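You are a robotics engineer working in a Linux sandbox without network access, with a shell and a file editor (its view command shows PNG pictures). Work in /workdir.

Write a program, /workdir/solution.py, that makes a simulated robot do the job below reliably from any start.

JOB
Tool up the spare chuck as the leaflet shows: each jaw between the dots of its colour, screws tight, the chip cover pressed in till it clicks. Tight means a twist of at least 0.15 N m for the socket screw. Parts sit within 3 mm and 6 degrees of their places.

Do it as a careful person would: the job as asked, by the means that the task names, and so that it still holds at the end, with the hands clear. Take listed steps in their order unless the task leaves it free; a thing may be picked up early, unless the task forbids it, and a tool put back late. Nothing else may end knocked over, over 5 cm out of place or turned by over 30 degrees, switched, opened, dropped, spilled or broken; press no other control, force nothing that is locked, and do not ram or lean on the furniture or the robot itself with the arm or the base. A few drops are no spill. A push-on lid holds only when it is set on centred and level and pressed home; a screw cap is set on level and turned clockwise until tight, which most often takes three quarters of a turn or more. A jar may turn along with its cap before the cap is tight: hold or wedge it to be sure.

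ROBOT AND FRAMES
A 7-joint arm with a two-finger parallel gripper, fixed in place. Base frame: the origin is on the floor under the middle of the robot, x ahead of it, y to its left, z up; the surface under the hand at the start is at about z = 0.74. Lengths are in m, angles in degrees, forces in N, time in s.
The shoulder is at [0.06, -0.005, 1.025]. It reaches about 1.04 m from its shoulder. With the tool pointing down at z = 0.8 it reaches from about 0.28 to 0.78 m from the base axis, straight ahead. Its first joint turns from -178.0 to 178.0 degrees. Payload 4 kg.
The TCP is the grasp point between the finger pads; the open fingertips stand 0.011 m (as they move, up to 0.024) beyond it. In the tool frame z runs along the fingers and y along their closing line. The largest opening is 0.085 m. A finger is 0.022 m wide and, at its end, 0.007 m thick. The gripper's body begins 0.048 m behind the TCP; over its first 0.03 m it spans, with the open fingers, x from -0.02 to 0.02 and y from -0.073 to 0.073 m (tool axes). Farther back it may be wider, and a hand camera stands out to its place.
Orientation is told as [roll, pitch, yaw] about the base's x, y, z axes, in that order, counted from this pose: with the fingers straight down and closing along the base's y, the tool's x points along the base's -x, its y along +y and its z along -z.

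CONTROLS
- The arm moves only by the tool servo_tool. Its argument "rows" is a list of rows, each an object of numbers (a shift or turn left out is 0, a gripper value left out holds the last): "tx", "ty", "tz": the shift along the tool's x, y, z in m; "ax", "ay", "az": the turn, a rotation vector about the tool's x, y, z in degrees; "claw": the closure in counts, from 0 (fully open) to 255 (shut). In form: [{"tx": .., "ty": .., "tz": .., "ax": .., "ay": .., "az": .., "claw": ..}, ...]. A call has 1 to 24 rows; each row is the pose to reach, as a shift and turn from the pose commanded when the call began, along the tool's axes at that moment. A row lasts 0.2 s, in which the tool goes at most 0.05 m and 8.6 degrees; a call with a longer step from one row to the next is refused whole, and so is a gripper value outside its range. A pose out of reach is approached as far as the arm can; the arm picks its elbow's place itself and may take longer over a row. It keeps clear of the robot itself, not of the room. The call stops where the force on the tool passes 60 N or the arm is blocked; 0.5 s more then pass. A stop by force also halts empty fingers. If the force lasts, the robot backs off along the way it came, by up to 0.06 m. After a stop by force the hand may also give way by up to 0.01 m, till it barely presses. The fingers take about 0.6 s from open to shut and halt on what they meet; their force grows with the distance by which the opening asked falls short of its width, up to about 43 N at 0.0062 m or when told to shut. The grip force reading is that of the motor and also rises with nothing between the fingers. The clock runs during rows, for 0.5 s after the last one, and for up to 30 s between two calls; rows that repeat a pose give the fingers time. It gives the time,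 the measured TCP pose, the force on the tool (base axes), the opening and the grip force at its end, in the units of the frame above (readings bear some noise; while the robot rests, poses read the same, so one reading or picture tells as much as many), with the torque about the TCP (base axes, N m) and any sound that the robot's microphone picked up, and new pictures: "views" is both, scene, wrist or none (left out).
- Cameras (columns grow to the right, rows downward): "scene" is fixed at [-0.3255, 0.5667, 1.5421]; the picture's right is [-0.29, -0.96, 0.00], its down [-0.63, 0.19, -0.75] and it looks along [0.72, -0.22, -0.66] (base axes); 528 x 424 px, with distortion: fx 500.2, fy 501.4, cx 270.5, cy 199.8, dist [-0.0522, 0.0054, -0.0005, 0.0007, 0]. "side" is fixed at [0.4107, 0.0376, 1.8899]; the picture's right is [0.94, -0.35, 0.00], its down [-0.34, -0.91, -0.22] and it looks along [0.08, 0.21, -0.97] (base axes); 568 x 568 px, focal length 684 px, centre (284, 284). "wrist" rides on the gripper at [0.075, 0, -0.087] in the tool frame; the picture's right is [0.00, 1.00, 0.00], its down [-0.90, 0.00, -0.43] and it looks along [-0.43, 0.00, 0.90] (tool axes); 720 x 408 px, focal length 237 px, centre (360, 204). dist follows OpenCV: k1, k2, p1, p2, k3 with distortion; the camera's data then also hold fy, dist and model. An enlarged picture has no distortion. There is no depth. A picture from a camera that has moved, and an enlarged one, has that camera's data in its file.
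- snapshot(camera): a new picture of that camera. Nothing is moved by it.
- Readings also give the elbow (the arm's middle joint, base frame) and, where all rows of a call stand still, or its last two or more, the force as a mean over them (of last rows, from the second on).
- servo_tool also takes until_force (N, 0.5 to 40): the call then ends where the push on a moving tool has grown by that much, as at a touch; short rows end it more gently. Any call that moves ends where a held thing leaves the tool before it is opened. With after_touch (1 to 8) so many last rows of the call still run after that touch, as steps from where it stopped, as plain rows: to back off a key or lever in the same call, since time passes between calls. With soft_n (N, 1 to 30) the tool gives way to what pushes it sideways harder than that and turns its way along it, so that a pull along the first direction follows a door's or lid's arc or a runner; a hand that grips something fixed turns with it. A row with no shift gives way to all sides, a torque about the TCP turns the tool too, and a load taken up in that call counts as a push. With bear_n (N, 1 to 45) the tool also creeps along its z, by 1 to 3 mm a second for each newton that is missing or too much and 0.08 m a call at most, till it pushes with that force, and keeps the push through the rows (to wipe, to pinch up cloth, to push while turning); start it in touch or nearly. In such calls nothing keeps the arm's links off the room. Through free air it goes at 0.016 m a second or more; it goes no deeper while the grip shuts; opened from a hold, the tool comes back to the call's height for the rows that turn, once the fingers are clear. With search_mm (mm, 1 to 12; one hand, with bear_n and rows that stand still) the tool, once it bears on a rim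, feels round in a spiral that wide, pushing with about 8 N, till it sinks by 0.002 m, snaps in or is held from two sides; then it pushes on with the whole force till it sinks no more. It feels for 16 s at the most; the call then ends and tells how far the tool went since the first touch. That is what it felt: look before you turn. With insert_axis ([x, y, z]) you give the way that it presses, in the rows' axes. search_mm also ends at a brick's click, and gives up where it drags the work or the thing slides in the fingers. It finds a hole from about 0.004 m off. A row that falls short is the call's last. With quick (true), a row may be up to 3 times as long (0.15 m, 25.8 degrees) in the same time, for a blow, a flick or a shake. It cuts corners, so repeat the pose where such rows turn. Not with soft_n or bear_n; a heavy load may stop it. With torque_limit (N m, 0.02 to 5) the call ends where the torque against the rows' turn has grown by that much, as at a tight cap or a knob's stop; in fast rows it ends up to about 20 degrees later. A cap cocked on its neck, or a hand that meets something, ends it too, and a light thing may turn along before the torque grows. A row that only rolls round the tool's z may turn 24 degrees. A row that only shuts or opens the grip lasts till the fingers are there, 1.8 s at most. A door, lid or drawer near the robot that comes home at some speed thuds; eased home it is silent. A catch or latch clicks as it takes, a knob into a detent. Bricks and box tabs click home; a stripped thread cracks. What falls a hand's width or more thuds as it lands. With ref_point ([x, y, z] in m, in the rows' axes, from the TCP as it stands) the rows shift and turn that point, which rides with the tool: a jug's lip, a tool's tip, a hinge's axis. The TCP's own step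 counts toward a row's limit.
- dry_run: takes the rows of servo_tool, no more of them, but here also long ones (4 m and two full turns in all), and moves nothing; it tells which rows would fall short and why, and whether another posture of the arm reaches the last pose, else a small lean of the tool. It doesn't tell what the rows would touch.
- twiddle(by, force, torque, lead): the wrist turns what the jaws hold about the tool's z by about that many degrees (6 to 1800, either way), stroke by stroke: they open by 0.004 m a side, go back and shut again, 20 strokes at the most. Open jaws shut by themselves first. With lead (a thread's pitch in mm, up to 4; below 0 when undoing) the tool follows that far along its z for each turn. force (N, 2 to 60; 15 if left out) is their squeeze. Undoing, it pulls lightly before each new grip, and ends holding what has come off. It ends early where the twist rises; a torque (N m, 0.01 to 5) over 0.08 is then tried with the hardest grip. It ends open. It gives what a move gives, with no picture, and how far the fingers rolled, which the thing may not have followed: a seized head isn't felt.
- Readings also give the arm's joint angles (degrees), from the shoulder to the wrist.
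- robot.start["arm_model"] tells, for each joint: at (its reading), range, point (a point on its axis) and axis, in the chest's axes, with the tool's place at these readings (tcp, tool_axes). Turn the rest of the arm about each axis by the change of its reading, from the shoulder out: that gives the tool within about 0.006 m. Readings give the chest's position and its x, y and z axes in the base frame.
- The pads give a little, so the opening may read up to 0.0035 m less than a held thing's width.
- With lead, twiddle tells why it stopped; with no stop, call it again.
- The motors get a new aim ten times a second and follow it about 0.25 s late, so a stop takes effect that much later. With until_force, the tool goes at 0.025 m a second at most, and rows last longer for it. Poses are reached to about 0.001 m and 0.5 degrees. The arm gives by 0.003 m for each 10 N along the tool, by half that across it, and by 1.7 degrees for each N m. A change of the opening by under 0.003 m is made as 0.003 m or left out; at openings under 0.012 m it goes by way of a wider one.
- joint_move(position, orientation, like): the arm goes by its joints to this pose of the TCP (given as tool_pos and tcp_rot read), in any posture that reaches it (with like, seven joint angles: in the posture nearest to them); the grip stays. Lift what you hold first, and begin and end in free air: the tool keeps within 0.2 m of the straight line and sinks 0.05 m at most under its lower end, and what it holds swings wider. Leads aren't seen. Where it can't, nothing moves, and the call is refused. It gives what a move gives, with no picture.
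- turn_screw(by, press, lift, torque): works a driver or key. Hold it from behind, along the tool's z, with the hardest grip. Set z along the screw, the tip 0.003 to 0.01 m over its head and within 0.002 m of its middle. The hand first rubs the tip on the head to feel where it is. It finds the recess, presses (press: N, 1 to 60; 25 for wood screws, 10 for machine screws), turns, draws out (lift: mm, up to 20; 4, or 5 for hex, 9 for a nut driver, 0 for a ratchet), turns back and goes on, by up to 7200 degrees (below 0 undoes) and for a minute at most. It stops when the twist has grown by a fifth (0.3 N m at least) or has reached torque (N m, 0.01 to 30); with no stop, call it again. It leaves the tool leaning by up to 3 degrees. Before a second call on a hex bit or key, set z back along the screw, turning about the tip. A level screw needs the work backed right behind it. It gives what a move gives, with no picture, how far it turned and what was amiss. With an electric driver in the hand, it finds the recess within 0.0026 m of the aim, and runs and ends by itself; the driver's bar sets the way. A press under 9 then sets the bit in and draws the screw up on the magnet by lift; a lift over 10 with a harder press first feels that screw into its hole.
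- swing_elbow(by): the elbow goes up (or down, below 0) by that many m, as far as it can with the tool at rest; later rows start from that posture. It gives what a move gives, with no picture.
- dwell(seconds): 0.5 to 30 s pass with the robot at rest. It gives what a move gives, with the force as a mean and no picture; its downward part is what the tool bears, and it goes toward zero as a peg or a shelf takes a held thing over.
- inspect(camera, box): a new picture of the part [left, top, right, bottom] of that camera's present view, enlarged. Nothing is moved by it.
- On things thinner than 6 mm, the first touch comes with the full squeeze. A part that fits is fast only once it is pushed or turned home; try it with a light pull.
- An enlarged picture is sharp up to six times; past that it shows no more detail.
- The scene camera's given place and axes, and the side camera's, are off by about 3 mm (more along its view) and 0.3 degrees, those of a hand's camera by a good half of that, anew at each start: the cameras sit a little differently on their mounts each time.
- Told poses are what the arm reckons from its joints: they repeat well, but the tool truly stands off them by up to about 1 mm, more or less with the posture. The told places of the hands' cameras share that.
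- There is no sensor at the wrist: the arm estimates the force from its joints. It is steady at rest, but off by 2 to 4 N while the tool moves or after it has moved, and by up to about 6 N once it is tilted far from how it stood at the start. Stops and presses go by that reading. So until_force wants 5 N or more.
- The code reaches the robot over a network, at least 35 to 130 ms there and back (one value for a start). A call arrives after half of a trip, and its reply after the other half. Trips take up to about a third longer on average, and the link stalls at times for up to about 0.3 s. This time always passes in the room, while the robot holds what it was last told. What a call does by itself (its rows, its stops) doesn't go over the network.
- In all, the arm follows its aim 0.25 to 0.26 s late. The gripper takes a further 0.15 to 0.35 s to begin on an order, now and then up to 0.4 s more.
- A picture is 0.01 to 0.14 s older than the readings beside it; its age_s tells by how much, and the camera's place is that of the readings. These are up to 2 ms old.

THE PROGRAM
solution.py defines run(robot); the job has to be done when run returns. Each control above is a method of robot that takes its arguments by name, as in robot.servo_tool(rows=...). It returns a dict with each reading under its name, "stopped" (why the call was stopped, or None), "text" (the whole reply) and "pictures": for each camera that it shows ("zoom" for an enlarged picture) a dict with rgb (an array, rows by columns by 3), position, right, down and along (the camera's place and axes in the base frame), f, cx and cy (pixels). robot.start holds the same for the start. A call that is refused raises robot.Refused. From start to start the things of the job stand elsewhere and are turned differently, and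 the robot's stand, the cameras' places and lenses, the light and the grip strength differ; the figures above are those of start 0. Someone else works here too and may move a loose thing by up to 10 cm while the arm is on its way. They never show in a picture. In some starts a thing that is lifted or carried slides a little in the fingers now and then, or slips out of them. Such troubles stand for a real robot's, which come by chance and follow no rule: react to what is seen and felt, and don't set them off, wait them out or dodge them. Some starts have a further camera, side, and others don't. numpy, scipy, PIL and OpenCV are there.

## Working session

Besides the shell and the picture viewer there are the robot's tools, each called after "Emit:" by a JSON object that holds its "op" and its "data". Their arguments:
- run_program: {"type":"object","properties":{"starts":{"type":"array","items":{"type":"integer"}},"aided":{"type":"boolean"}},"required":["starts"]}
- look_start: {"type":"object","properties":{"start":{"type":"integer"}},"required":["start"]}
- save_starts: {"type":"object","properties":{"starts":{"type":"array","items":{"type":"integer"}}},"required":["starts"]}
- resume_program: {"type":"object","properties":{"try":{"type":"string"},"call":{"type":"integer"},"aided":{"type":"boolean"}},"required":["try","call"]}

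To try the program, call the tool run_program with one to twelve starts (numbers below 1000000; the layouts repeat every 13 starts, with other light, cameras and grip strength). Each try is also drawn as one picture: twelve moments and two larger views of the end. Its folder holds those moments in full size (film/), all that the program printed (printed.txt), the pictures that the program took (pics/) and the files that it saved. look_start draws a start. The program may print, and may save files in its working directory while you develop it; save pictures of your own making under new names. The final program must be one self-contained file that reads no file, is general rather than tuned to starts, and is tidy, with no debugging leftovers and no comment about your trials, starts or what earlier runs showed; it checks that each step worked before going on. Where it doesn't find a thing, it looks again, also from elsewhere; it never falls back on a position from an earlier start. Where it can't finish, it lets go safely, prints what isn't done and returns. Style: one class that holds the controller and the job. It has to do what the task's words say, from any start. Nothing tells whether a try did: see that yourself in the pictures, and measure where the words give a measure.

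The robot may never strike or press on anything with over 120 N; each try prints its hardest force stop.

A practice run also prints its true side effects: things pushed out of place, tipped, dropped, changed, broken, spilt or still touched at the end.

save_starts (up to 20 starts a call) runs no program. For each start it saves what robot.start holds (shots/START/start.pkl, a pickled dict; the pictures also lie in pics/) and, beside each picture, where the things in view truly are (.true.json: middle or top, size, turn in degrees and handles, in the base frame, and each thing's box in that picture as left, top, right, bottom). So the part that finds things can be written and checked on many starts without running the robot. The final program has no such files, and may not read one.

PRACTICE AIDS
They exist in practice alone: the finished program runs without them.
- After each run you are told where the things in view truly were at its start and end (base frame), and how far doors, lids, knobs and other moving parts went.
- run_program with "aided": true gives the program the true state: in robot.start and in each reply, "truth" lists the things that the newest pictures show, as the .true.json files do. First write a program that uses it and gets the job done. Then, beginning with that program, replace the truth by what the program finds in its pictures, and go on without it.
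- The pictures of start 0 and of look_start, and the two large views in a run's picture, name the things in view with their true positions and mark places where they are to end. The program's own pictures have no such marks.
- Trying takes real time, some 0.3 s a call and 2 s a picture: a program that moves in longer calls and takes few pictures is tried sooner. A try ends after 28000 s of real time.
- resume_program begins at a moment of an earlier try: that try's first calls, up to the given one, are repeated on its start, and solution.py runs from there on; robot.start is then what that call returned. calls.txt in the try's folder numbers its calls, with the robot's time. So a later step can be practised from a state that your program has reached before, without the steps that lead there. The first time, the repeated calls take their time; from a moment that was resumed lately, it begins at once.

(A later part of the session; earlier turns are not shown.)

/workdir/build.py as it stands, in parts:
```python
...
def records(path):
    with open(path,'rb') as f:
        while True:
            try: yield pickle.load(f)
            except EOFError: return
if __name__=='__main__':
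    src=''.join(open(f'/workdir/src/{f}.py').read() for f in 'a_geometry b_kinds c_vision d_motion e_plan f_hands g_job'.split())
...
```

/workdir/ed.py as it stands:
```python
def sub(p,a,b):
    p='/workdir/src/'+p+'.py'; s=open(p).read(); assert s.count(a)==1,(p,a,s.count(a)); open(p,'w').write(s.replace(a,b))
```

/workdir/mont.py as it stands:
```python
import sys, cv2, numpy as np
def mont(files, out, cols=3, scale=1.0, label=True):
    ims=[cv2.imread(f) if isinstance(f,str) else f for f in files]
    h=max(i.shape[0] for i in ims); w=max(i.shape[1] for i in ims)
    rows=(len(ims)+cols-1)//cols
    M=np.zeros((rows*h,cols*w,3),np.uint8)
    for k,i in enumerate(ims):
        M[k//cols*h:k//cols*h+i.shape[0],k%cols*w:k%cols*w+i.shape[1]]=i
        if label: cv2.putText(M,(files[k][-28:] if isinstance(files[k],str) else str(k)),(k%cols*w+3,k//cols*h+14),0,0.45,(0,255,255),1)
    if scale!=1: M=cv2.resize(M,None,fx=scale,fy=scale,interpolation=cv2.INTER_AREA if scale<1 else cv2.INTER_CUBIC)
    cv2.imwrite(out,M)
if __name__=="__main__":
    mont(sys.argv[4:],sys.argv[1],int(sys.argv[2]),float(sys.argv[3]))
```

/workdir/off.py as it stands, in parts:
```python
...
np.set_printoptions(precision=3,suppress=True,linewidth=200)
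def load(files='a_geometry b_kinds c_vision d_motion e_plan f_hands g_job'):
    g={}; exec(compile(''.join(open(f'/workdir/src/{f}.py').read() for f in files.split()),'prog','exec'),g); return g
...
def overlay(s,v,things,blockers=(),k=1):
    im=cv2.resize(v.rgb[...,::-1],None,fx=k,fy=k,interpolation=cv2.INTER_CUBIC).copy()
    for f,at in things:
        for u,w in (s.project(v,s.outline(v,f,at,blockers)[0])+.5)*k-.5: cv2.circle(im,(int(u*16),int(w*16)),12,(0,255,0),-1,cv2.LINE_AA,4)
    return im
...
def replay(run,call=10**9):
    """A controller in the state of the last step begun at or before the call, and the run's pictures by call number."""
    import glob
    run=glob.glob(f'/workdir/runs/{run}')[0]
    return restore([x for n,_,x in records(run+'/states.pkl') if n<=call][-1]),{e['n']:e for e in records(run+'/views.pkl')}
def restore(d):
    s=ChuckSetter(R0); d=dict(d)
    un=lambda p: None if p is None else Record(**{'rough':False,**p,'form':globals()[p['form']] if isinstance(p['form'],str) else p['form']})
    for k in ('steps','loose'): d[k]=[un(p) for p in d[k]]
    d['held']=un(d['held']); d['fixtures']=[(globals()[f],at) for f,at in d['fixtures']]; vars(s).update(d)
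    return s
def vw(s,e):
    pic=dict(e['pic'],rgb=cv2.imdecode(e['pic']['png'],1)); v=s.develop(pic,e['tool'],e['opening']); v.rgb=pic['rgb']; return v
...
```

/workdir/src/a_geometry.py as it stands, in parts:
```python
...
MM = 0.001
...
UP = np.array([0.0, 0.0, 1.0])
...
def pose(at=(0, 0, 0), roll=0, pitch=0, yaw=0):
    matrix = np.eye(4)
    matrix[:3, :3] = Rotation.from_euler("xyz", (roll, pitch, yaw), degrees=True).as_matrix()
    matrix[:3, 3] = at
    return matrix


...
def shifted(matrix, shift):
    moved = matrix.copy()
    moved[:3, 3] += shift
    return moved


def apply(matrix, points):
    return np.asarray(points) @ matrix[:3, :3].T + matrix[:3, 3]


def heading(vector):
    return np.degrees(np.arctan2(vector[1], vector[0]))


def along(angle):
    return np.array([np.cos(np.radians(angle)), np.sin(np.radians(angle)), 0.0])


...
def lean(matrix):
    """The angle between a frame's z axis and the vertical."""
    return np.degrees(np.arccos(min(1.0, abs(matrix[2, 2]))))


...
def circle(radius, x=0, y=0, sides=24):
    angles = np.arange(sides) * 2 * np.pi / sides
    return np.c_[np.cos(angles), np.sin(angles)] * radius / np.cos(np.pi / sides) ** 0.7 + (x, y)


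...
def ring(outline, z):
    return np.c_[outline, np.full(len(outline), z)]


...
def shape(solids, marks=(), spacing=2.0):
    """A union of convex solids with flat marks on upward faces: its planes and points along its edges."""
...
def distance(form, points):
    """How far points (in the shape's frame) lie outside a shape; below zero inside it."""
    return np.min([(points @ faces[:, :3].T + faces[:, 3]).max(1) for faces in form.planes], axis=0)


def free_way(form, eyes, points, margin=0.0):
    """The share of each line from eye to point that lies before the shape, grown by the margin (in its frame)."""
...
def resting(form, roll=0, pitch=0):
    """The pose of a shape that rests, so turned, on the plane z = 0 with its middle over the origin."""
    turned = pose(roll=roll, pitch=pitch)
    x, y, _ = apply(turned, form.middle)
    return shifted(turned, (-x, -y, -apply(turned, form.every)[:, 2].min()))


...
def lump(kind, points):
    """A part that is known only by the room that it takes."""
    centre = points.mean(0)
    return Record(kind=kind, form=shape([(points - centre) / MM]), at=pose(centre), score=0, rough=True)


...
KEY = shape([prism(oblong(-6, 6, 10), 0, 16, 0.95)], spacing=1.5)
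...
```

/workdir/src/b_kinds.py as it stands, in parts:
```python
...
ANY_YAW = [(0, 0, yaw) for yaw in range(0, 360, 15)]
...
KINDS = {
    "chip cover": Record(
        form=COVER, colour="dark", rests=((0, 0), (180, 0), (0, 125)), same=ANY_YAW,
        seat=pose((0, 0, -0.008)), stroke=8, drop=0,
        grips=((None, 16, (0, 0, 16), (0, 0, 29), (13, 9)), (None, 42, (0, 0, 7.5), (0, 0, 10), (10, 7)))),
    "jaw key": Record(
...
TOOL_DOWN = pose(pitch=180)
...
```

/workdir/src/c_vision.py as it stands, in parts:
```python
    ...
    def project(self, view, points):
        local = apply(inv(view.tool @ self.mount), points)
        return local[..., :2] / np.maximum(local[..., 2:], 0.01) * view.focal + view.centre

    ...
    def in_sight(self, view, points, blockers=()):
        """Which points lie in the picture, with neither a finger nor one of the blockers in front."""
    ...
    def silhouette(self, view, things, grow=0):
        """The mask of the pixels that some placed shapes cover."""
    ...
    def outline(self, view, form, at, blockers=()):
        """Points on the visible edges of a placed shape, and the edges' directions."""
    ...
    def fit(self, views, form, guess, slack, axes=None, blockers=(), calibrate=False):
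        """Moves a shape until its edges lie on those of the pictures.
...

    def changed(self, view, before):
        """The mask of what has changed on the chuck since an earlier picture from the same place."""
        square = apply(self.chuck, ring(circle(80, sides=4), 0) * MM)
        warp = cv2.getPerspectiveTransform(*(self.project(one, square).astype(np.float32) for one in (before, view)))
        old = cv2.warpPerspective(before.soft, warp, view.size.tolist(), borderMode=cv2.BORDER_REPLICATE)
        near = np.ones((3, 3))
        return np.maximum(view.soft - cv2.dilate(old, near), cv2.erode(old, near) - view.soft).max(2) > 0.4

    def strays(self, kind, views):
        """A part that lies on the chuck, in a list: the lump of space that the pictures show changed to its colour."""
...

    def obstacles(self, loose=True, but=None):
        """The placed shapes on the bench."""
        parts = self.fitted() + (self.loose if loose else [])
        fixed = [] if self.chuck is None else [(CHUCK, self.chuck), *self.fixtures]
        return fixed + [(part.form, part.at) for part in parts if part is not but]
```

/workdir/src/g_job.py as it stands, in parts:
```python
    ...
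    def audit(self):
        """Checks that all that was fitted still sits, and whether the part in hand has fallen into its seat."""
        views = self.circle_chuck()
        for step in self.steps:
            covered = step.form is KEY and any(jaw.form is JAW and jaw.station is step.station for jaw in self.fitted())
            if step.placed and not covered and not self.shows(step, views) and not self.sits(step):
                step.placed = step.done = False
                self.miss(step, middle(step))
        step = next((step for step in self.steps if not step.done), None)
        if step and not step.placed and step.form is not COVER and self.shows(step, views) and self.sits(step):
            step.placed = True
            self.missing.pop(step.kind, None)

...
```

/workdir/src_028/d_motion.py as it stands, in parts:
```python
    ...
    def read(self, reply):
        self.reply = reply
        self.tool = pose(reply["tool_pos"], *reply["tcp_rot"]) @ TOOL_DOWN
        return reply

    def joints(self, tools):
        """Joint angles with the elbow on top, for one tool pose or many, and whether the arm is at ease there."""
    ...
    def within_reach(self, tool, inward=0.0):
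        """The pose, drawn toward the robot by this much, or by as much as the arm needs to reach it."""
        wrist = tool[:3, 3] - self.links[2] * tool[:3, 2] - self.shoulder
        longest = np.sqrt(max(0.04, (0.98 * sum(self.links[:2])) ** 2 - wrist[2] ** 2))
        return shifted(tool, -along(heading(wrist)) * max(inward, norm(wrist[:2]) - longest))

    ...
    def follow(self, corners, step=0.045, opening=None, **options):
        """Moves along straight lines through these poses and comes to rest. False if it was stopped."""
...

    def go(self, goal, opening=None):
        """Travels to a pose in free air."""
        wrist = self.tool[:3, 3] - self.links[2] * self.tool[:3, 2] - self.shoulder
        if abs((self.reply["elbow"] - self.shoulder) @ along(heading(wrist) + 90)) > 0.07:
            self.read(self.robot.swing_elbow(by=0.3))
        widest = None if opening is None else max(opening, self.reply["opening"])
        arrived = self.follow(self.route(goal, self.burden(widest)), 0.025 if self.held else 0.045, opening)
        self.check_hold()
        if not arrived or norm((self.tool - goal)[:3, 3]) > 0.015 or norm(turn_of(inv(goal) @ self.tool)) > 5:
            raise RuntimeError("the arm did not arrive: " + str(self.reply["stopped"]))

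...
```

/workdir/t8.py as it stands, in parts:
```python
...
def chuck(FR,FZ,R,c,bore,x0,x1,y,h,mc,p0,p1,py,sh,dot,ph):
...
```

Emit:
{"op": "save_starts", "data": {"starts": [600,601,602,603,604,605,606,607,608,609,610,611,612,613,614,615,616,617,618,619]}}

```text
shots/600: start.pkl, pics/000_scene.true.json, pics/000_wrist.true.json, pics/000_side.true.json
shots/601: start.pkl, pics/000_scene.true.json, pics/000_wrist.true.json, pics/000_side.true.json
shots/602: start.pkl, pics/000_scene.true.json, pics/000_wrist.true.json, pics/000_side.true.json
shots/603: start.pkl, pics/000_scene.true.json, pics/000_wrist.true.json, pics/000_side.true.json
shots/604: start.pkl, pics/000_scene.true.json, pics/000_wrist.true.json, pics/000_side.true.json
shots/605: start.pkl, pics/000_scene.true.json, pics/000_wrist.true.json, pics/000_side.true.json
shots/606: start.pkl, pics/000_scene.true.json, pics/000_wrist.true.json, pics/000_side.true.json
shots/607: start.pkl, pics/000_scene.true.json, pics/000_wrist.true.json, pics/000_side.true.json
shots/608: start.pkl, pics/000_scene.true.json, pics/000_wrist.true.json, pics/000_side.true.json
shots/609: start.pkl, pics/000_scene.true.json, pics/000_wrist.true.json, pics/000_side.true.json
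shots/610: start.pkl, pics/000_scene.true.json, pics/000_wrist.true.json, pics/000_side.true.json
shots/611: start.pkl, pics/000_scene.true.json, pics/000_wrist.true.json, pics/000_side.true.json
shots/612: start.pkl, pics/000_scene.true.json, pics/000_wrist.true.json, pics/000_side.true.json
shots/613: start.pkl, pics/000_scene.true.json, pics/000_wrist.true.json, pics/000_side.true.json
shots/614: start.pkl, pics/000_scene.true.json, pics/000_wrist.true.json, pics/000_side.true.json
shots/615: start.pkl, pics/000_scene.true.json, pics/000_wrist.true.json, pics/000_side.true.json
shots/616: start.pkl, pics/000_scene.true.json, pics/000_wrist.true.json, pics/000_side.true.json
shots/617: start.pkl, pics/000_scene.true.json, pics/000_wrist.true.json, pics/000_side.true.json
shots/618: start.pkl, pics/000_scene.true.json, pics/000_wrist.true.json, pics/000_side.true.json
shots/619: start.pkl, pics/000_scene.true.json, pics/000_wrist.true.json, pics/000_side.true.json
```

```bash
cd /workdir && python3 - <<'EOF'
import pickle,glob,numpy as np
np.set_printoptions(suppress=True,linewidth=200)
Q=[]
for d in sorted(glob.glob('shots/*'),key=lambda d:int(d.split('/')[1])):
    s=pickle.load(open(d+'/start.pkl','rb')); k=int(d.split('/')[1])
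    print(k,k%13,np.round(s['tool_pos'],2),np.round(s['joint angles']).astype(int),np.round(s['elbow'],2)) if k>500 else Q.append(np.round(s['joint angles']).astype(int))
print(np.array(Q)[:,[0,1,2,6]].tolist())
print(s['arm_model']['range'])
EOF
for f in runs/02[068]*/trace.txt; do head -3 $f | grep -o 'q \[.*' | tail -1; done | tr -s ' ' | awk '{gsub(/[\[\]q]/,""); printf "%s/%s ", $1,$3}'; echo; cat runs/02[068]*/trace.txt | grep -c swing_elbow
```

```text
506 12 [0.44 0.02 1.06] [126 -40  80  95  40  93 133] [ 0.23 -0.21  1.35]
600 2 [0.26 0.38 1.08] [ 60  16  -2  82   1  82 118] [0.12 0.1  1.43]
601 3 [0.13 0.41 1.12] [ 82  14   3  77  -1  89 101] [0.08 0.1  1.43]
602 4 [ 0.45 -0.07  1.08] [   9   12   24   86   -5   82 -165] [0.15 0.01 1.44]
603 5 [0.19 0.42 1.05] [ 72  18  -1  84   0  78 107] [0.11 0.12 1.42]
604 6 [ 0.44 -0.13  1.04] [   8   15   34   93   -8   76 -153] [0.17 0.01 1.43]
605 7 [0.45 0.08 1.06] [-32  24 -65  88  22  82 146] [ 0.2  -0.1   1.41]
606 8 [ 0.52 -0.15  1.03] [   7   28   41   78  -18   81 -147] [0.26 0.02 1.39]
607 9 [ 0.45 -0.1   1.08] [  -1   12   18   87   -4   81 -161] [ 0.15 -0.01  1.44]
608 10 [0.45 0.11 1.12] [-27  22 -64  78  20  92 145] [ 0.19 -0.08  1.42]
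609 11 [0.38 0.26 1.11] [ 40  13   1  79   0  88 141] [0.14 0.06 1.43]
610 12 [0.23 0.37 1.1 ] [ 64  13  -2  82   0  84 114] [0.11 0.08 1.44]
611 0 [0.46 0.07 1.03] [-32  27 -63  90  24  78 146] [ 0.21 -0.11  1.4 ]
612 1 [ 0.44 -0.32  1.06] [ -31   26   16   70   -7   85 -133] [ 0.22 -0.1   1.4 ]
613 2 [0.34 0.28 1.06] [ 44  12  -2  90   0  78 134] [0.13 0.06 1.44]
614 3 [0.32 0.3  1.06] [ 49  13   0  89   0  78 131] [0.13 0.07 1.44]
615 4 [0.46 0.29 1.05] [ 29  26 -10  72   4  82 141] [0.22 0.09 1.4 ]
616 5 [0.43 0.16 1.1 ] [-20  23 -64  81  21  88 137] [ 0.21 -0.06  1.41]
617 6 [ 0.51 -0.19  1.03] [   3   28   42   77  -19   81 -142] [0.26 0.   1.39]
618 7 [0.3  0.35 1.1 ] [ 59  15   5  79  -1  86 126] [0.12 0.09 1.43]
619 8 [ 0.32 -0.37  1.04] [ -54   20    2   82   -1   77 -124] [ 0.14 -0.12  1.42]
1000 12 [0.45 0.25 1.02] [ 16  25 -25  81  11  76 138] [0.23 0.04 1.41]
54321 7 [0.15 0.44 1.08] [ 81  18   3  79  -1  83 102] [0.09 0.13 1.42]
999999 0 [0.1  0.36 1.09] [83  7  0 91  0 82 97] [0.07 0.05 1.44]
[[0, 17, -36, 143], [-43, 14, 2, -134], [98, 10, 0, 81], [73, 18, -5, 102], [-1, 26, -40, 140], [23, 27, -16, 142], [5, 14, 33, -152], [71, 17, -1, 108], [-10, 13, 31, -140], [-47, 32, -85, 147], [33, 26, -7, 140], [90, 19, 6, 95], [-34, 26, -64, 147], [-32, 23, -67, 148], [-2, 12, 21, -157], [29, 14, -9, 142], [79, 16, 1, 102], [79, 16, -3, 98]]
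[[-175.0, 175.0], [-126.0, 126.0], [-175.0, 175.0], [2.0, 145.0], [-175.0, 175.0], [-117.0, 117.0], [-175.0, 175.0]]
76/-3 / 60/3 / / 65/5 / / 72/6 / 12/-13 -4/-18 / 29/20 / / 60/4 / 62/6 5/-11 72/2 / 56/1 61/6 64/6 75/2 47/-26 77/4 / 77/-2 13/13 / 51/-11 / 61/2 / 
650
```

```bash
cd /workdir && python3 - <<'EOF'
from ed import sub
sub('d_motion','''    def go(self, goal, opening=None):
        """Travels to a pose in free air."""
        wrist = self.tool[:3, 3] - self.links[2] * self.tool[:3, 2] - self.shoulder
        if abs((self.reply["elbow"] - self.shoulder) @ along(heading(wrist) + 90)) > 0.07:
            self.read(self.robot.swing_elbow(by=0.3))
''','''    def mend_posture(self):
        """Keeps the arm as the planning assumes it: the elbow on top, and the upper arm not rolled over."""
        azimuth = heading(self.tool[:3, 3] - self.links[2] * self.tool[:3, 2] - self.shoulder)
        if abs((self.reply["elbow"] - self.shoulder) @ along(azimuth + 90)) > 0.07:
            self.read(self.robot.swing_elbow(by=0.3))
        if abs(self.reply["joint angles"][2]) > 90:
            high = np.r_[self.shoulder[:2], self.bench + 0.32] + 0.42 * along(azimuth)
            self.follow([self.within_reach(shifted(self.tool, UP * max(0, high[2] - self.tool[2, 3])))])
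            like = self.joints(pose(high, yaw=azimuth - 90) @ TOOL_DOWN)[0][0]
            self.read(self.robot.joint_move(position=high.tolist(), orientation=[0, 0, float(azimuth - 90)],
                                            like=like.tolist()))

    def go(self, goal, opening=None):
        """Travels to a pose in free air."""
        self.mend_posture()
''')
EOF
grep -n -A14 "dev drop" runs/029_start502/out.txt | sed -n 1,3p | cut -c1-200; grep -E "strays|rescue|grip" runs/029_start502/out.txt | sed -n 3,14p | cut -c1-200; grep -E "^(9[0-9]|10[0-9]) " runs/029_start502/trace.txt | grep -v inspect | cut -c1-200
```

```text
16:  37   63.5    ! FAIL insert RuntimeError('dev drop')
17:  37   63.5  ! FAIL do RuntimeError('dev drop')
18:chip cover: dev drop
  35   58.0    < grip <[ 0.66   -0.1998  0.8021] [  0.    0.  -30.1]> cpu 0.1
  64  110.2        > strays chip cover [view, view, view, view, view, view]
  64  110.2        < strays [chip cover@[ 0.6715 -0.1462  0.8406]/l0/s0.00] cpu 1.3
  64  110.2      > rescue chip cover@[ 0.6715 -0.1462  0.8406]/l0/s0.00
  64  110.2      < rescue plan(chip cover@[ 0.6715 -0.1462  0.8406]/l0/s0.00 cost 83 tilt 0 open 0.053 tool <[ 0.6716 -0.1476  0.8627] [180.   0. 105.]>) cpu 6.4
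  65  125.4    > grip plan(chip cover@[ 0.6715 -0.1462  0.8406]/l0/s0.00 cost 83 tilt 0 open 0.053 tool <[ 0.6716 -0.1476  0.8627] [180.   0. 105.]>)
  71  134.9    ! FAIL grip RuntimeError('the fingers did not get hold of it')
 100  185.2        > strays chip cover [view, view, view, view, view, view]
 100  185.2        < strays [chip cover@[ 0.671  -0.1462  0.8406]/l0/s0.00] cpu 1.2
 100  185.2      > rescue chip cover@[ 0.671  -0.1462  0.8406]/l0/s0.00
 100  185.2      < rescue plan(chip cover@[ 0.671  -0.1462  0.8406]/l0/s0.00 cost 91 tilt 0 open 0.057 tool <[ 0.6684 -0.1454  0.8625] [180.   0. 120.]>) cpu 6.3
 101  200.2    > grip plan(chip cover@[ 0.671  -0.1462  0.8406]/l0/s0.00 cost 91 tilt 0 open 0.057 tool <[ 0.6684 -0.1454  0.8625] [180.   0. 120.]>)
90 servo_tool {'rows': 10} t 172.6 [ 0.677  -0.1475  0.9396] [-0.1  0.3 71.9] F [0.5, 1.5, 0.9] Tz -0.03 op 0.0852 g 0.2  mean force: [0.04, 1.66, 0.33] q [-12  50   4  48  -3  82 -93]
92 servo_tool {'rows': 10} t 175.3 [ 0.6232 -0.1592  0.9105] [ -0.1   0.  131.9] F [0.9, 0.8, -0.2] Tz 0.05 op 0.0852 g 0.1  mean force: [0.71, 0.81, -0.28] q [-21  44 -11  66   8  70 -38]
94 servo_tool {'rows': 10} t 178.1 [ 0.6061 -0.2112  0.9403] [  -0.2   -0.1 -167.9] F [-0.7, 1.2, 1.0] Tz -0.01 op 0.0852 g 0.0  mean force: [-0.89, 1.1, 1.14] q [-33  45 -26  63  18  76  22]
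96 servo_tool {'rows': 10} t 180.9 [ 0.6436 -0.2517  0.9098] [  -0.3    0.  -108. ] F [-1.3, 0.1, -0.3] Tz 0.04 op 0.0852 g 0.2  mean force: [-1.13, 0.32, -0.12] q [-36  56 -36  50  29  82  81]
98 swing_elbow {'by': 0.3} t 182.5 [ 0.6438 -0.2517  0.9103] [  -0.2    0.  -108.1] F [-0.5, 0.7, -1.1] Tz 0.06 op 0.0852 g 0.1  out of reach, approached as far as the arm can: row 1 q [-31  53 -19  5
99 servo_tool {'rows': 10} t 185.2 [ 0.6961 -0.2413  0.9401] [  0.1  -0.2 -47.9] F [-0.2, 0.8, 1.3] Tz -0.04 op 0.0852 g 0.0  mean force: [-0.03, 0.64, 0.66] q [-26  62 -28  26  24  94 146]
101 servo_tool {'rows': 5} t 200.2 [ 0.6689 -0.1448  0.9428] [ -0.2   0.  -60. ] F [0.8, 0.8, 0.5] Tz -0.01 op 0.0572 g 0.0  mean force: [0.06, 1.24, 0.63] q [-23  51 -27  50  21  83 123]
102 servo_tool {'rows': 2} t 201.2 [ 0.6679 -0.1457  0.9267] [ -0.2   0.1 -60. ] F [0.1, 0.4, -0.1] Tz 0.06 op 0.0572 g 0.1   q [-24  52 -27  52  21  80 123]
103 servo_tool {'rows': 8, 'until_force': 12} t 203.4 [ 0.6685 -0.1449  0.8923] [  0.3  -0.2 -60. ] F [0.3, 0.6, 0.8] Tz -0.01 op 0.0572 g 0.1   q [-24  53 -26  56  22  75 122]
104 servo_tool {'rows': 7, 'until_force': 12} t 205.4 [ 0.6692 -0.1455  0.8623] [  0.2   0.3 -60. ] F [-0.5, -0.2, 0.5] Tz 0.08 op 0.0572 g 0.1   q [-24  55 -26  58  22  72 121]
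105 servo_tool {'rows': 1} t 207.2 [ 0.6687 -0.1453  0.8636] [ -0.1   0.1 -60. ] F [-0.3, 2.0, 3.3] Tz 0.1 op 0.0 g 33.6  mean force: [-0.33, 1.26, 1.77] q [-24  55 -26  58  22  72 121]
106 servo_tool {'rows': 1} t 208.6 [ 0.6684 -0.1457  0.8624] [ -0.1   0.2 -60. ] F [-0.8, 0.7, 0.0] Tz -0.1 op 0.0572 g 0.0  mean force: [-0.51, 1.21, 1.52] q [-24  55 -26  58  22  72 121]
107 servo_tool {'rows': 3} t 209.8 [ 0.6689 -0.1448  0.9288] [  0.1   0.  -60.1] F [-0.1, 0.2, 1.9] Tz 0.03 op 0.0572 g 0.1   q [-24  52 -27  52  21  80 123]
108 servo_tool {'rows': 4} t 211.2 [ 0.6688 -0.1449  0.9583] [  0.1   0.  -60.1] F [-0.5, 0.1, -0.1] Tz -0.05 op 0.0572 g 0.0   q [-23  51 -27  48  20  85 123]
109 servo_tool {'rows': 21} t 216.1 [ 0.6967 -0.1701  0.9304] [ -0.2  -0.1 136.5] F [-0.4, 0.6, 0.7] Tz 0.07 op 0.0852 g 0.1   q [-14  55   5  40  -4  86 -27]
```

```bash
cd /workdir && cat > t15.py <<'EOF'
# stray scenes: truth against the lump found offline
from off import *
import glob
def scenes(pat):
    for d in sorted(glob.glob('runs/'+pat)):
        try: V=list(records(d+'/views.pkl'))
        except: continue
        byn={e['n']:e for e in V}; seen=set(); k=0
        while k<len(V):
            if 'search' in V[k]['who'] and 'circle_chuck' in V[k]['who'] and k+6<=len(V):
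                E=V[k:k+6]; k+=6; st=E[-1]['state']; step=next(x for x in st['steps'] if not x['done']); kind=step['kind']
                c=st['chuck'][:3,3]; T={}
                for e in E:
                    for t in e['truth']:
                        if kind.split()[-1] in t['name'] and 'hex' not in t['name'] and norm((np.array(t['centre'])-c)[:2])<.125 and not any(x['placed'] and norm((apply(x['at'],globals()[x['form']].middle)-t['centre'])[:2])<.004 for x in st['steps']): T[tuple(t['centre'])]=t
                key=(kind,tuple(sorted(tuple(np.round(np.array(p)/.004)) for p in T)))
                if key in seen: continue
                seen.add(key); st=dict(st); bare=st.pop('bare'); s=restore(st); s.bare_views=[vw(s,byn[n]) for n in bare]
                yield d,E[0]['n'],s,kind,[vw(s,e) for e in E],list(T.values())
            else: k+=1
if __name__=='__main__':
  for d,n,s,kind,views,T in scenes(sys.argv[1]):
    t0=time.time(); L=s.strays(kind,views); dt=time.time()-t0
    out='%s %d %s truth %s'%(d[-3:],n,kind,[(np.round((np.array(t['centre'])-s.chuck[:3,3])*1e3).astype(int).tolist(),t.get('tilt')) for t in T])
    for p in L:
        P=(apply(p.at,p.form.every)-s.chuck[:3,3])*1e3
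        out+=' lump %s size %s z %d..%d'%(np.round((p.at[:3,3]-s.chuck[:3,3])*1e3).astype(int),np.ptp(P,axis=0)[:2].round().astype(int),P[:,2].min(),P[:,2].max())
    print(out,'%.1fs'%dt,flush=True)
    ims=[]
    for v,b in zip(views,s.bare_views):
        im=overlay(s,v,[(p.form,p.at) for p in L]); m=s.changed(v,b); im2=im.copy(); im2[m]=im2[m]*.5+np.array([0,0,127]); ims.append(im2[:,110:-110])
    cv2.imwrite('pics/st_%s_%d.jpg'%(d[-3:],n),np.vstack([np.hstack(ims[:3]),np.hstack(ims[3:])]))
EOF
python3 t15.py '029*'
```

```text
500 59 chip cover truth [] lump [-105   52  -21] size [48 45] z -66..50 0.9s
500 186 jaw key truth [] lump [ 36 105 -15] size [45 48] z -66..58 31.2s
500 286 jaw key truth [([-56, -10, 6], 90)] lump [ 34 104 -14] size [48 51] z -66..58 20.0s
501 57 chip cover truth [([7, -35, 25], 0)] lump [  6 -32  30] size [41 46] z 2..59 1.2s
501 140 jaw key truth [([5, 56, 6], 90)] lump [ 0 -1 28] size [42 42] z 5..59 5.3s
502 54 chip cover truth [([10, 56, 15], 0)] lump [10 51 25] size [44 47] z 2..59 0.9s
502 89 chip cover truth [([9, 56, 15], 0)] lump [ 9 51 25] size [45 47] z 2..59 0.9s
502 301 chip cover truth [([15, 53, 15], 0)] lump [14 48 25] size [42 48] z 2..59 0.8s
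503 62 chip cover truth [([-55, -24, 15], 0)] lump [-50 -22  25] size [47 40] z 2..59 0.9s
503 215 chip cover truth [([-54, -23, 15], 0)] lump [-49 -21  25] size [45 38] z 2..59 0.8s
504 58 chip cover truth [([14, 55, 20], 24)] lump [17 49 27] size [42 46] z 2..59 0.9s
504 93 chip cover truth [([13, 62, 19], 18)] lump [17 60 18] size [44 74] z -66..59 1.0s
504 128 chip cover truth [([21, 65, 20], 21)] lump [28 68  6] size [63 78] z -66..59 1.2s
504 165 chip cover truth [([26, 71, 20], 20)] lump [33 78 -3] size [59 82] z -66..59 1.1s
504 200 chip cover truth [] 0.5s
504 344 jaw key truth [([-47, -32, 8], 0)] lump [ 0  1 29] size [42 41] z 5..59 8.2s
505 79 chip cover truth [([70, 19, 15], 0)] lump [78 21 -2] size [77 46] z -66..58 1.0s
505 199 chip cover truth [([73, 22, 15], 0)] lump [82 25 -5] size [74 49] z -66..58 1.0s
505 237 chip cover truth [([74, 20, 15], 0)] lump [83 22 -6] size [75 46] z -66..58 1.0s
505 315 chip cover truth [] lump [113  31  35] size [7 7] z 29..41 0.4s
505 398 jaw key truth [([-114, -21, -62], 0), ([-18, 32, 8], 0)] lump [-1  2 29] size [40 50] z 2..58 15.5s
505 496 jaw key truth [([-18, 32, 8], 0)] lump [-1  3 29] size [39 51] z 2..58 5.1s
507 60 chip cover truth [] 0.4s
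```

View /workdir/pics/st_501_140.jpg

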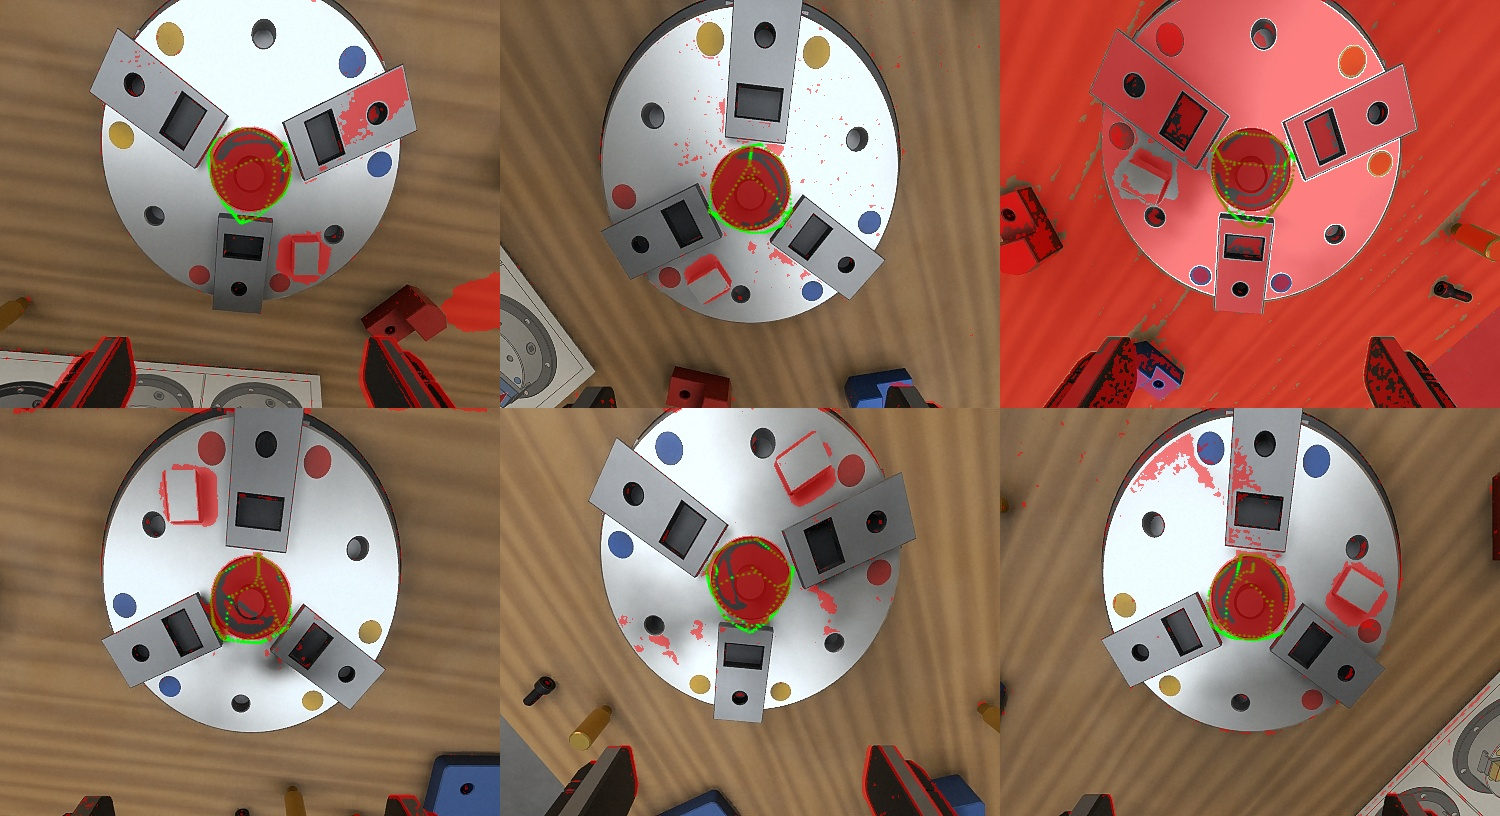

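```bash
cd /workdir && python3 - <<'EOF'
s=open('src/c_vision.py').read()
a=s.index('    def changed('); b=s.index('    def obstacles(')
s=s[:a]+'''    def odd_edges(self, view, things):
        """For each pixel: 1 near an edge that the known things don't account for, 0 near one of theirs, else -1."""
        slopes = [cv2.Sobel(200 * view.soft, -1, *order).astype(np.int16) for order in ((1, 0), (0, 1))]
        known = np.zeros(view.size[::-1], np.uint8)
        for form, at in things:
            points, tangents = self.outline(view, form, at, [thing for thing in things if thing[1] is not at])
            ends = self.project(view, np.stack([points - 2 * MM * tangents, points + 2 * MM * tangents], 1))
            cv2.polylines(known, ends.round().astype(np.int32), False, 1, 5)
        edges = cv2.dilate(cv2.Canny(*slopes, LO, HI, L2gradient=True) * (1 - known), np.ones((5, 5)))
        return np.where(edges, 1, known.astype(np.int8) - 1)

    def strays(self, kind, views):
        """A part that lies on the chuck, in a list: the lump of space where odd edges in all pictures meet."""
        grid = np.mgrid[-120:121:1.5, -120:121:1.5, -66:70:2].transpose(1, 2, 3, 0).astype(np.float32) * MM
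        cells, things = apply(self.chuck, grid), self.obstacles()
        signs = np.array([cv2.remap(self.odd_edges(view, things).astype(np.float32), self.project(view, cells).astype(np.float32).reshape(len(cells), -1, 2),
                                    None, cv2.INTER_NEAREST).reshape(cells.shape[:3]).astype(np.int8) for view in views])
        solid = (signs > 0).sum(0) >= 3
        signs = signs[:, solid] * [self.in_sight(view, cells[solid], things) for view in views]
        solid[solid] = (((signs > 0).sum(0) >= 3 + 2 * (signs < 0).sum(0))
                        & (np.min([distance(form, apply(inv(at), cells[solid])) for form, at in things], 0) > 3 * MM))
        labels = ndimage.label(ndimage.maximum_filter(solid, 5))[0] * solid
        sizes = np.bincount(labels.ravel())[1:]
        self.dbg = cells[solid], sorted(sizes)[::-1][:3]
        return [lump(kind, cells[labels == 1 + sizes.argmax()])] if sizes.max(initial=0) > 25 else []

'''+s[b:]
s=s.replace('LO, HI','80, 160')
open('src/c_vision.py','w').write(s)
s=open('t15.py').read()
s=s.replace("m=s.changed(v,b); im2=im.copy(); im2[m]=im2[m]*.5+np.array([0,0,127])","m=s.odd_edges(v,s.obstacles()); im2=im.copy(); im2[m>0]=im2[m>0]*.6+np.array([0,0,100]); im2[m==0]=im2[m==0]*.7+np.array([70,0,0])").replace("print(out,","print(out,np.array(s.dbg[1]),")
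open('t15.py','w').write(s)
EOF
python3 t15.py '029*'
```

```text
500 59 chip cover truth [] lump [-1  4  0] size [240 240] z -65..68 [215692    418    251] 83.4s
500 186 jaw key truth [] lump [2 1 1] size [240 240] z -65..68 [193983    597    323] 84.4s
500 286 jaw key truth [([-56, -10, 6], 90)] lump [3 0 1] size [240 240] z -65..68 [190551    539    310] 80.8s
501 57 chip cover truth [([7, -35, 25], 0)] lump [4 3 3] size [294 294] z -65..68 [231852    460    290] 85.5s
501 140 jaw key truth [([5, 56, 6], 90)] lump [8 6 2] size [294 294] z -65..68 [221469    436    257] 101.0s
502 54 chip cover truth [([10, 56, 15], 0)] lump [3 1 0] size [328 325] z -65..68 [137599    321    199] 63.6s
502 89 chip cover truth [([9, 56, 15], 0)] lump [7 1 0] size [328 327] z -65..68 [132639    285    165] 60.0s
Still running in the background as job /tmp/bash_jobs.1000/0bb98895db54 (pid 9167).
```

```bash
cd /workdir && kill -- -$(cat /tmp/bash_jobs.1000/0bb98895db54/pid); python3 -c "
import cv2; im=cv2.imread('pics/st_501_140.jpg'); cv2.imwrite('pics/x.jpg',im[:408,:1000])"
```

```text
(no output)
```

View /workdir/pics/x.jpg

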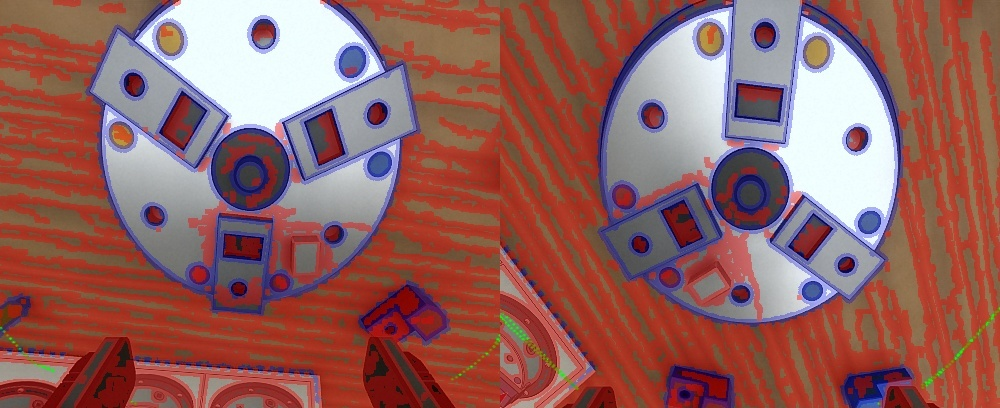

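```bash
cd /workdir && sed -i 's/\*slopes, 80, 160/*slopes, 240, 400/' src/c_vision.py && timeout 400 python3 t15.py '029*'; python3 -c "
import cv2; im=cv2.imread('pics/st_501_140.jpg'); cv2.imwrite('pics/x.jpg',im[:408,:1000])"
```

```text
500 59 chip cover truth [] lump [-106   56  -31] size [45 60] z -65..52 [5568 2350 2061] 5.7s
500 186 jaw key truth [] lump [  83 -104  -25] size [46 47] z -65..42 [1904 1879 1120] 2.8s
500 286 jaw key truth [([-56, -10, 6], 90)] lump [108  43  47] size [ 35 144] z 10..68 [2110 1859 1081] 3.2s
501 57 chip cover truth [([7, -35, 25], 0)] lump [101  77  33] size [102  76] z -30..68 [7202 3874  220] 5.9s
501 140 jaw key truth [([5, 56, 6], 90)] lump [101  77  33] size [102  75] z -30..68 [7302 1653  121] 4.0s
502 54 chip cover truth [([10, 56, 15], 0)] lump [ 6 39 22] size [ 63 112] z -8..68 [5171  832  272] 4.7s
502 89 chip cover truth [([9, 56, 15], 0)] lump [ 7 39 22] size [ 63 108] z -8..68 [4832  787  334] 5.2s
502 301 chip cover truth [([15, 53, 15], 0)] lump [10 36 21] size [ 68 108] z -12..68 [5229  649  537] 5.4s
503 62 chip cover truth [([-55, -24, 15], 0)] lump [-56 -21  15] size [92 67] z -65..68 [4665  769  739] 5.1s
503 215 chip cover truth [([-54, -23, 15], 0)] lump [-51 -21  13] size [150  66] z -65..68 [4862  382  338] 4.7s
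504 58 chip cover truth [([14, 55, 20], 24)] lump [15 51 23] size [66 71] z -46..68 [2902  575  472] 4.6s
504 93 chip cover truth [([13, 62, 19], 18)] lump [14 57 18] size [60 94] z -65..68 [3056  964  527] 4.6s
504 128 chip cover truth [([21, 65, 20], 21)] lump [24 64 13] size [51 98] z -65..68 [3381  624  558] 4.6s
504 165 chip cover truth [([26, 71, 20], 20)] lump [28 74  6] size [ 54 101] z -65..68 [3513  652  532] 5.3s
504 200 chip cover truth [] lump [  2 -10  20] size [36 36] z 4..54 [533 519 318] 3.3s
504 344 jaw key truth [([-47, -32, 8], 0)] lump [-45 -30  21] size [30 25] z 4..68 [1448  556  406] 3.3s
505 79 chip cover truth [([70, 19, 15], 0)] lump [66 17 16] size [84 46] z -18..68 [2498 1438 1001] 4.6s
505 199 chip cover truth [([73, 22, 15], 0)] lump [71 21 14] size [89 56] z -65..68 [2660 1451 1240] 5.1s
505 237 chip cover truth [([74, 20, 15], 0)] lump [70 18 18] size [64 47] z -32..68 [2847 1291 1046] 5.3s
505 315 chip cover truth [] lump [ 25 108 -32] size [58 65] z -65..52 [1861 1283  554] 3.8s
505 398 jaw key truth [([-114, -21, -62], 0), ([-18, 32, 8], 0)] lump [-19  28  20] size [42 62] z 4..68 [2111 1881 1010] 3.8s
505 496 jaw key truth [([-18, 32, 8], 0)] lump [-16  30  20] size [26 44] z 4..68 [1820 1563 1182] 3.5s
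507 60 chip cover truth [] lump [92 78 22] size [146 102] z -62..68 [6517 1096 1007] 5.5s
```

```bash
cd /workdir && python3 - <<'EOF'
s=open('src/c_vision.py').read()
a=s.index('    def odd_edges('); b=s.index('    def obstacles(')
s=s[:a]+'''    def newcomers(self, view, before):
        """The mask of unknown things that have come onto the chuck since an earlier picture from the same place."""
        square = apply(self.chuck, ring(circle(80, sides=4), 0) * MM)
        warp = cv2.getPerspectiveTransform(*(self.project(one, square).astype(np.float32) for one in (before, view)))
        old = cv2.warpPerspective(before.soft, warp, view.size.tolist(), borderMode=cv2.BORDER_REPLICATE)
        now, then = (norm(np.dstack(np.gradient(soft, axis=(0, 1))), axis=2) for soft in (view.soft, old))
        fresh = now - 1.3 * cv2.dilate(then, np.ones((5, 5))) > 0.22
        fresh &= ~self.silhouette(view, [view.fingers, *self.obstacles()[1:]], 4)
        fresh = cv2.morphologyEx(fresh.astype(np.uint8), cv2.MORPH_CLOSE, np.ones((9, 9)))
        for line in cv2.findContours(fresh, cv2.RETR_EXTERNAL, cv2.CHAIN_APPROX_SIMPLE)[0]:
            cv2.fillConvexPoly(fresh, cv2.convexHull(line), 1)
        return fresh.astype(np.float32)

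    def strays(self, kind, views):
        """A part that lies on the chuck, as a lump in a list; its shape is fitted where the pictures have changed."""
        traits, things = KINDS[kind], self.obstacles()
        tops = apply(self.chuck, np.mgrid[-120:121:2, -120:121:2, 80:81].reshape(3, -1).T * MM)
        fall = (self.bench - tops[0, 2]) * UP
        share = np.min([free_way(form, apply(inv(at), tops), apply(inv(at), tops + fall)) for form, at in things], 0)
        floor = (tops + share[:, None] * fall).reshape(121, 121, 3)
        news = sum(cv2.remap(self.newcomers(view, before), self.project(view, floor + 0.012 * UP).astype(np.float32),
                             None, cv2.INTER_LINEAR) for view, before in zip(views, self.bare_views))
        _, strength, _, (column, row) = cv2.minMaxLoc(cv2.GaussianBlur(news, (0, 0), traits.form.radius / MM / 5))
        spot = floor[row, column]
        round_ = traits.same is ANY_YAW
        fits = [self.fit(views, traits.form, pose(spot, yaw=yaw) @ resting(traits.form, *rest), (4, 4, 4, 8, 8, 12), blockers=things)
                for rest in traits.rests for yaw in range(0, 1 if round_ and rest[1] == 0 else 180 if traits.form is KEY else 360, 30)]
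        fits = [self.fit(views, traits.form, at, (2, 2, 2, 6, 6, 6), blockers=things) for at, _ in sorted(fits, key=lambda fit: -fit[1])[:5]]
        at, share = max(fits, key=lambda fit: fit[1])
        self.dbg = at, [strength, share, lean(at), *(spot - self.chuck[:3, 3]) / MM]
        return [lump(kind, apply(at, traits.form.every))] if share > 0.25 else []

'''+s[b:]
open('src/c_vision.py','w').write(s)
s=open('t15.py').read()
s=s.replace("m=s.odd_edges(v,s.obstacles()); im2=im.copy(); im2[m>0]=im2[m>0]*.6+np.array([0,0,100]); im2[m==0]=im2[m==0]*.7+np.array([70,0,0])","m=s.newcomers(v,b); im2=im.copy(); im2[m>0]=im2[m>0]*.8+np.array([0,0,50])").replace("np.array(s.dbg[1])","np.round(s.dbg[1],2)").replace("overlay(s,v,[(p.form,p.at) for p in L])","overlay(s,v,[(KINDS[kind].form,s.dbg[0])])")
s=s.replace("out+=' lump %s size %s z %d..%d'%(np.round((p.at[:3,3]-s.chuck[:3,3])*1e3).astype(int),np.ptp(P,axis=0)[:2].round().astype(int),P[:,2].min(),P[:,2].max())","out+=' found %s'%np.round((apply(s.dbg[0],KINDS[kind].form.middle)-s.chuck[:3,3])*1e3).astype(int)")
open('t15.py','w').write(s)
EOF
timeout 560 python3 t15.py '029*'
```

```text
500 59 chip cover truth [] found [-127   62  -56] [   3.81    0.57   53.26 -119.97   58.07  -70.  ] 3.9s
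500 186 jaw key truth [] found [27  4  4] [ 0.19  0.34 87.75 22.    1.99  0.  ] 3.8s
500 286 jaw key truth [([-56, -10, 6], 90)] found [-56 -10   5] [  4.33   0.51  89.98 -50.    -7.97   0.  ] 4.6s
501 57 chip cover truth [([7, -35, 25], 0)] found [  7 -35  25] [  4.85   0.61   0.4    2.35 -37.87  10.  ] 5.2s
501 140 jaw key truth [([5, 56, 6], 90)] found [ 4 55  6] [ 5.35  0.68 89.79  5.63 52.31  0.  ] 4.2s
502 54 chip cover truth [([10, 56, 15], 0)] found [10 56 15] [ 5.16  0.65  0.55 11.5  48.16  0.  ] 4.4s
502 89 chip cover truth [([9, 56, 15], 0)] found [ 9 56 16] [ 5.02  0.69  0.42 11.5  48.16  0.  ] 4.4s
502 301 chip cover truth [([15, 53, 15], 0)] found [15 54 15] [ 5.53  0.67  0.46 16.97 46.69  0.  ] 4.9s
503 62 chip cover truth [([-55, -24, 15], 0)] found [-55 -24  15] [  4.42   0.51   0.7  -48.18 -19.56   0.  ] 5.5s
503 215 chip cover truth [([-54, -23, 15], 0)] found [-53 -23  15] [  4.65   0.56   0.67 -46.76 -18.15   0.  ] 4.6s
504 58 chip cover truth [([14, 55, 20], 24)] found [18 51  9] [ 5.27  0.26  2.84 14.63 53.61  0.  ] 4.3s
504 93 chip cover truth [([13, 62, 19], 18)] found [14 62 18] [ 5.7   0.44 14.1  16.94 60.44  0.  ] 4.2s
504 128 chip cover truth [([21, 65, 20], 21)] found [21 65 20] [ 5.6   0.49 20.42 24.15 64.44  0.  ] 4.1s
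504 165 chip cover truth [([26, 71, 20], 20)] found [27 71 17] [ 5.5   0.3  11.23 28.91 69.86  0.  ] 3.9s
504 200 chip cover truth [] found [ 79  24 -47] [  0.03   0.26  61.99  89.25  30.11 -58.  ] 2.8s
504 344 jaw key truth [([-47, -32, 8], 0)] found [-46 -32   9] [  5.33   0.6    1.66 -45.57 -30.84   0.  ] 3.1s
505 79 chip cover truth [([70, 19, 15], 0)] found [71 19 14] [ 5.08  0.51  0.59 65.19 19.46  0.  ] 4.0s
505 199 chip cover truth [([73, 22, 15], 0)] found [73 22 15] [ 5.01  0.54  0.67 70.47 22.94  0.  ] 4.0s
505 237 chip cover truth [([74, 20, 15], 0)] [  4.93   0.15  56.54 115.94  30.94 -70.  ] 3.6s
505 315 chip cover truth [] [  0.1    0.15  46.91  34.64  79.62 -58.  ] 3.0s
505 398 jaw key truth [([-114, -21, -62], 0), ([-18, 32, 8], 0)] found [-18  32   8] [  5.04   0.56   3.22 -16.49  30.79   0.  ] 3.8s
505 496 jaw key truth [([-18, 32, 8], 0)] found [-18  32   7] [  5.06   0.5    1.93 -16.49  30.79   0.  ] 3.0s
507 60 chip cover truth [] [  0.13   0.18  47.69   5.4   89.66 -58.  ] 2.9s
```

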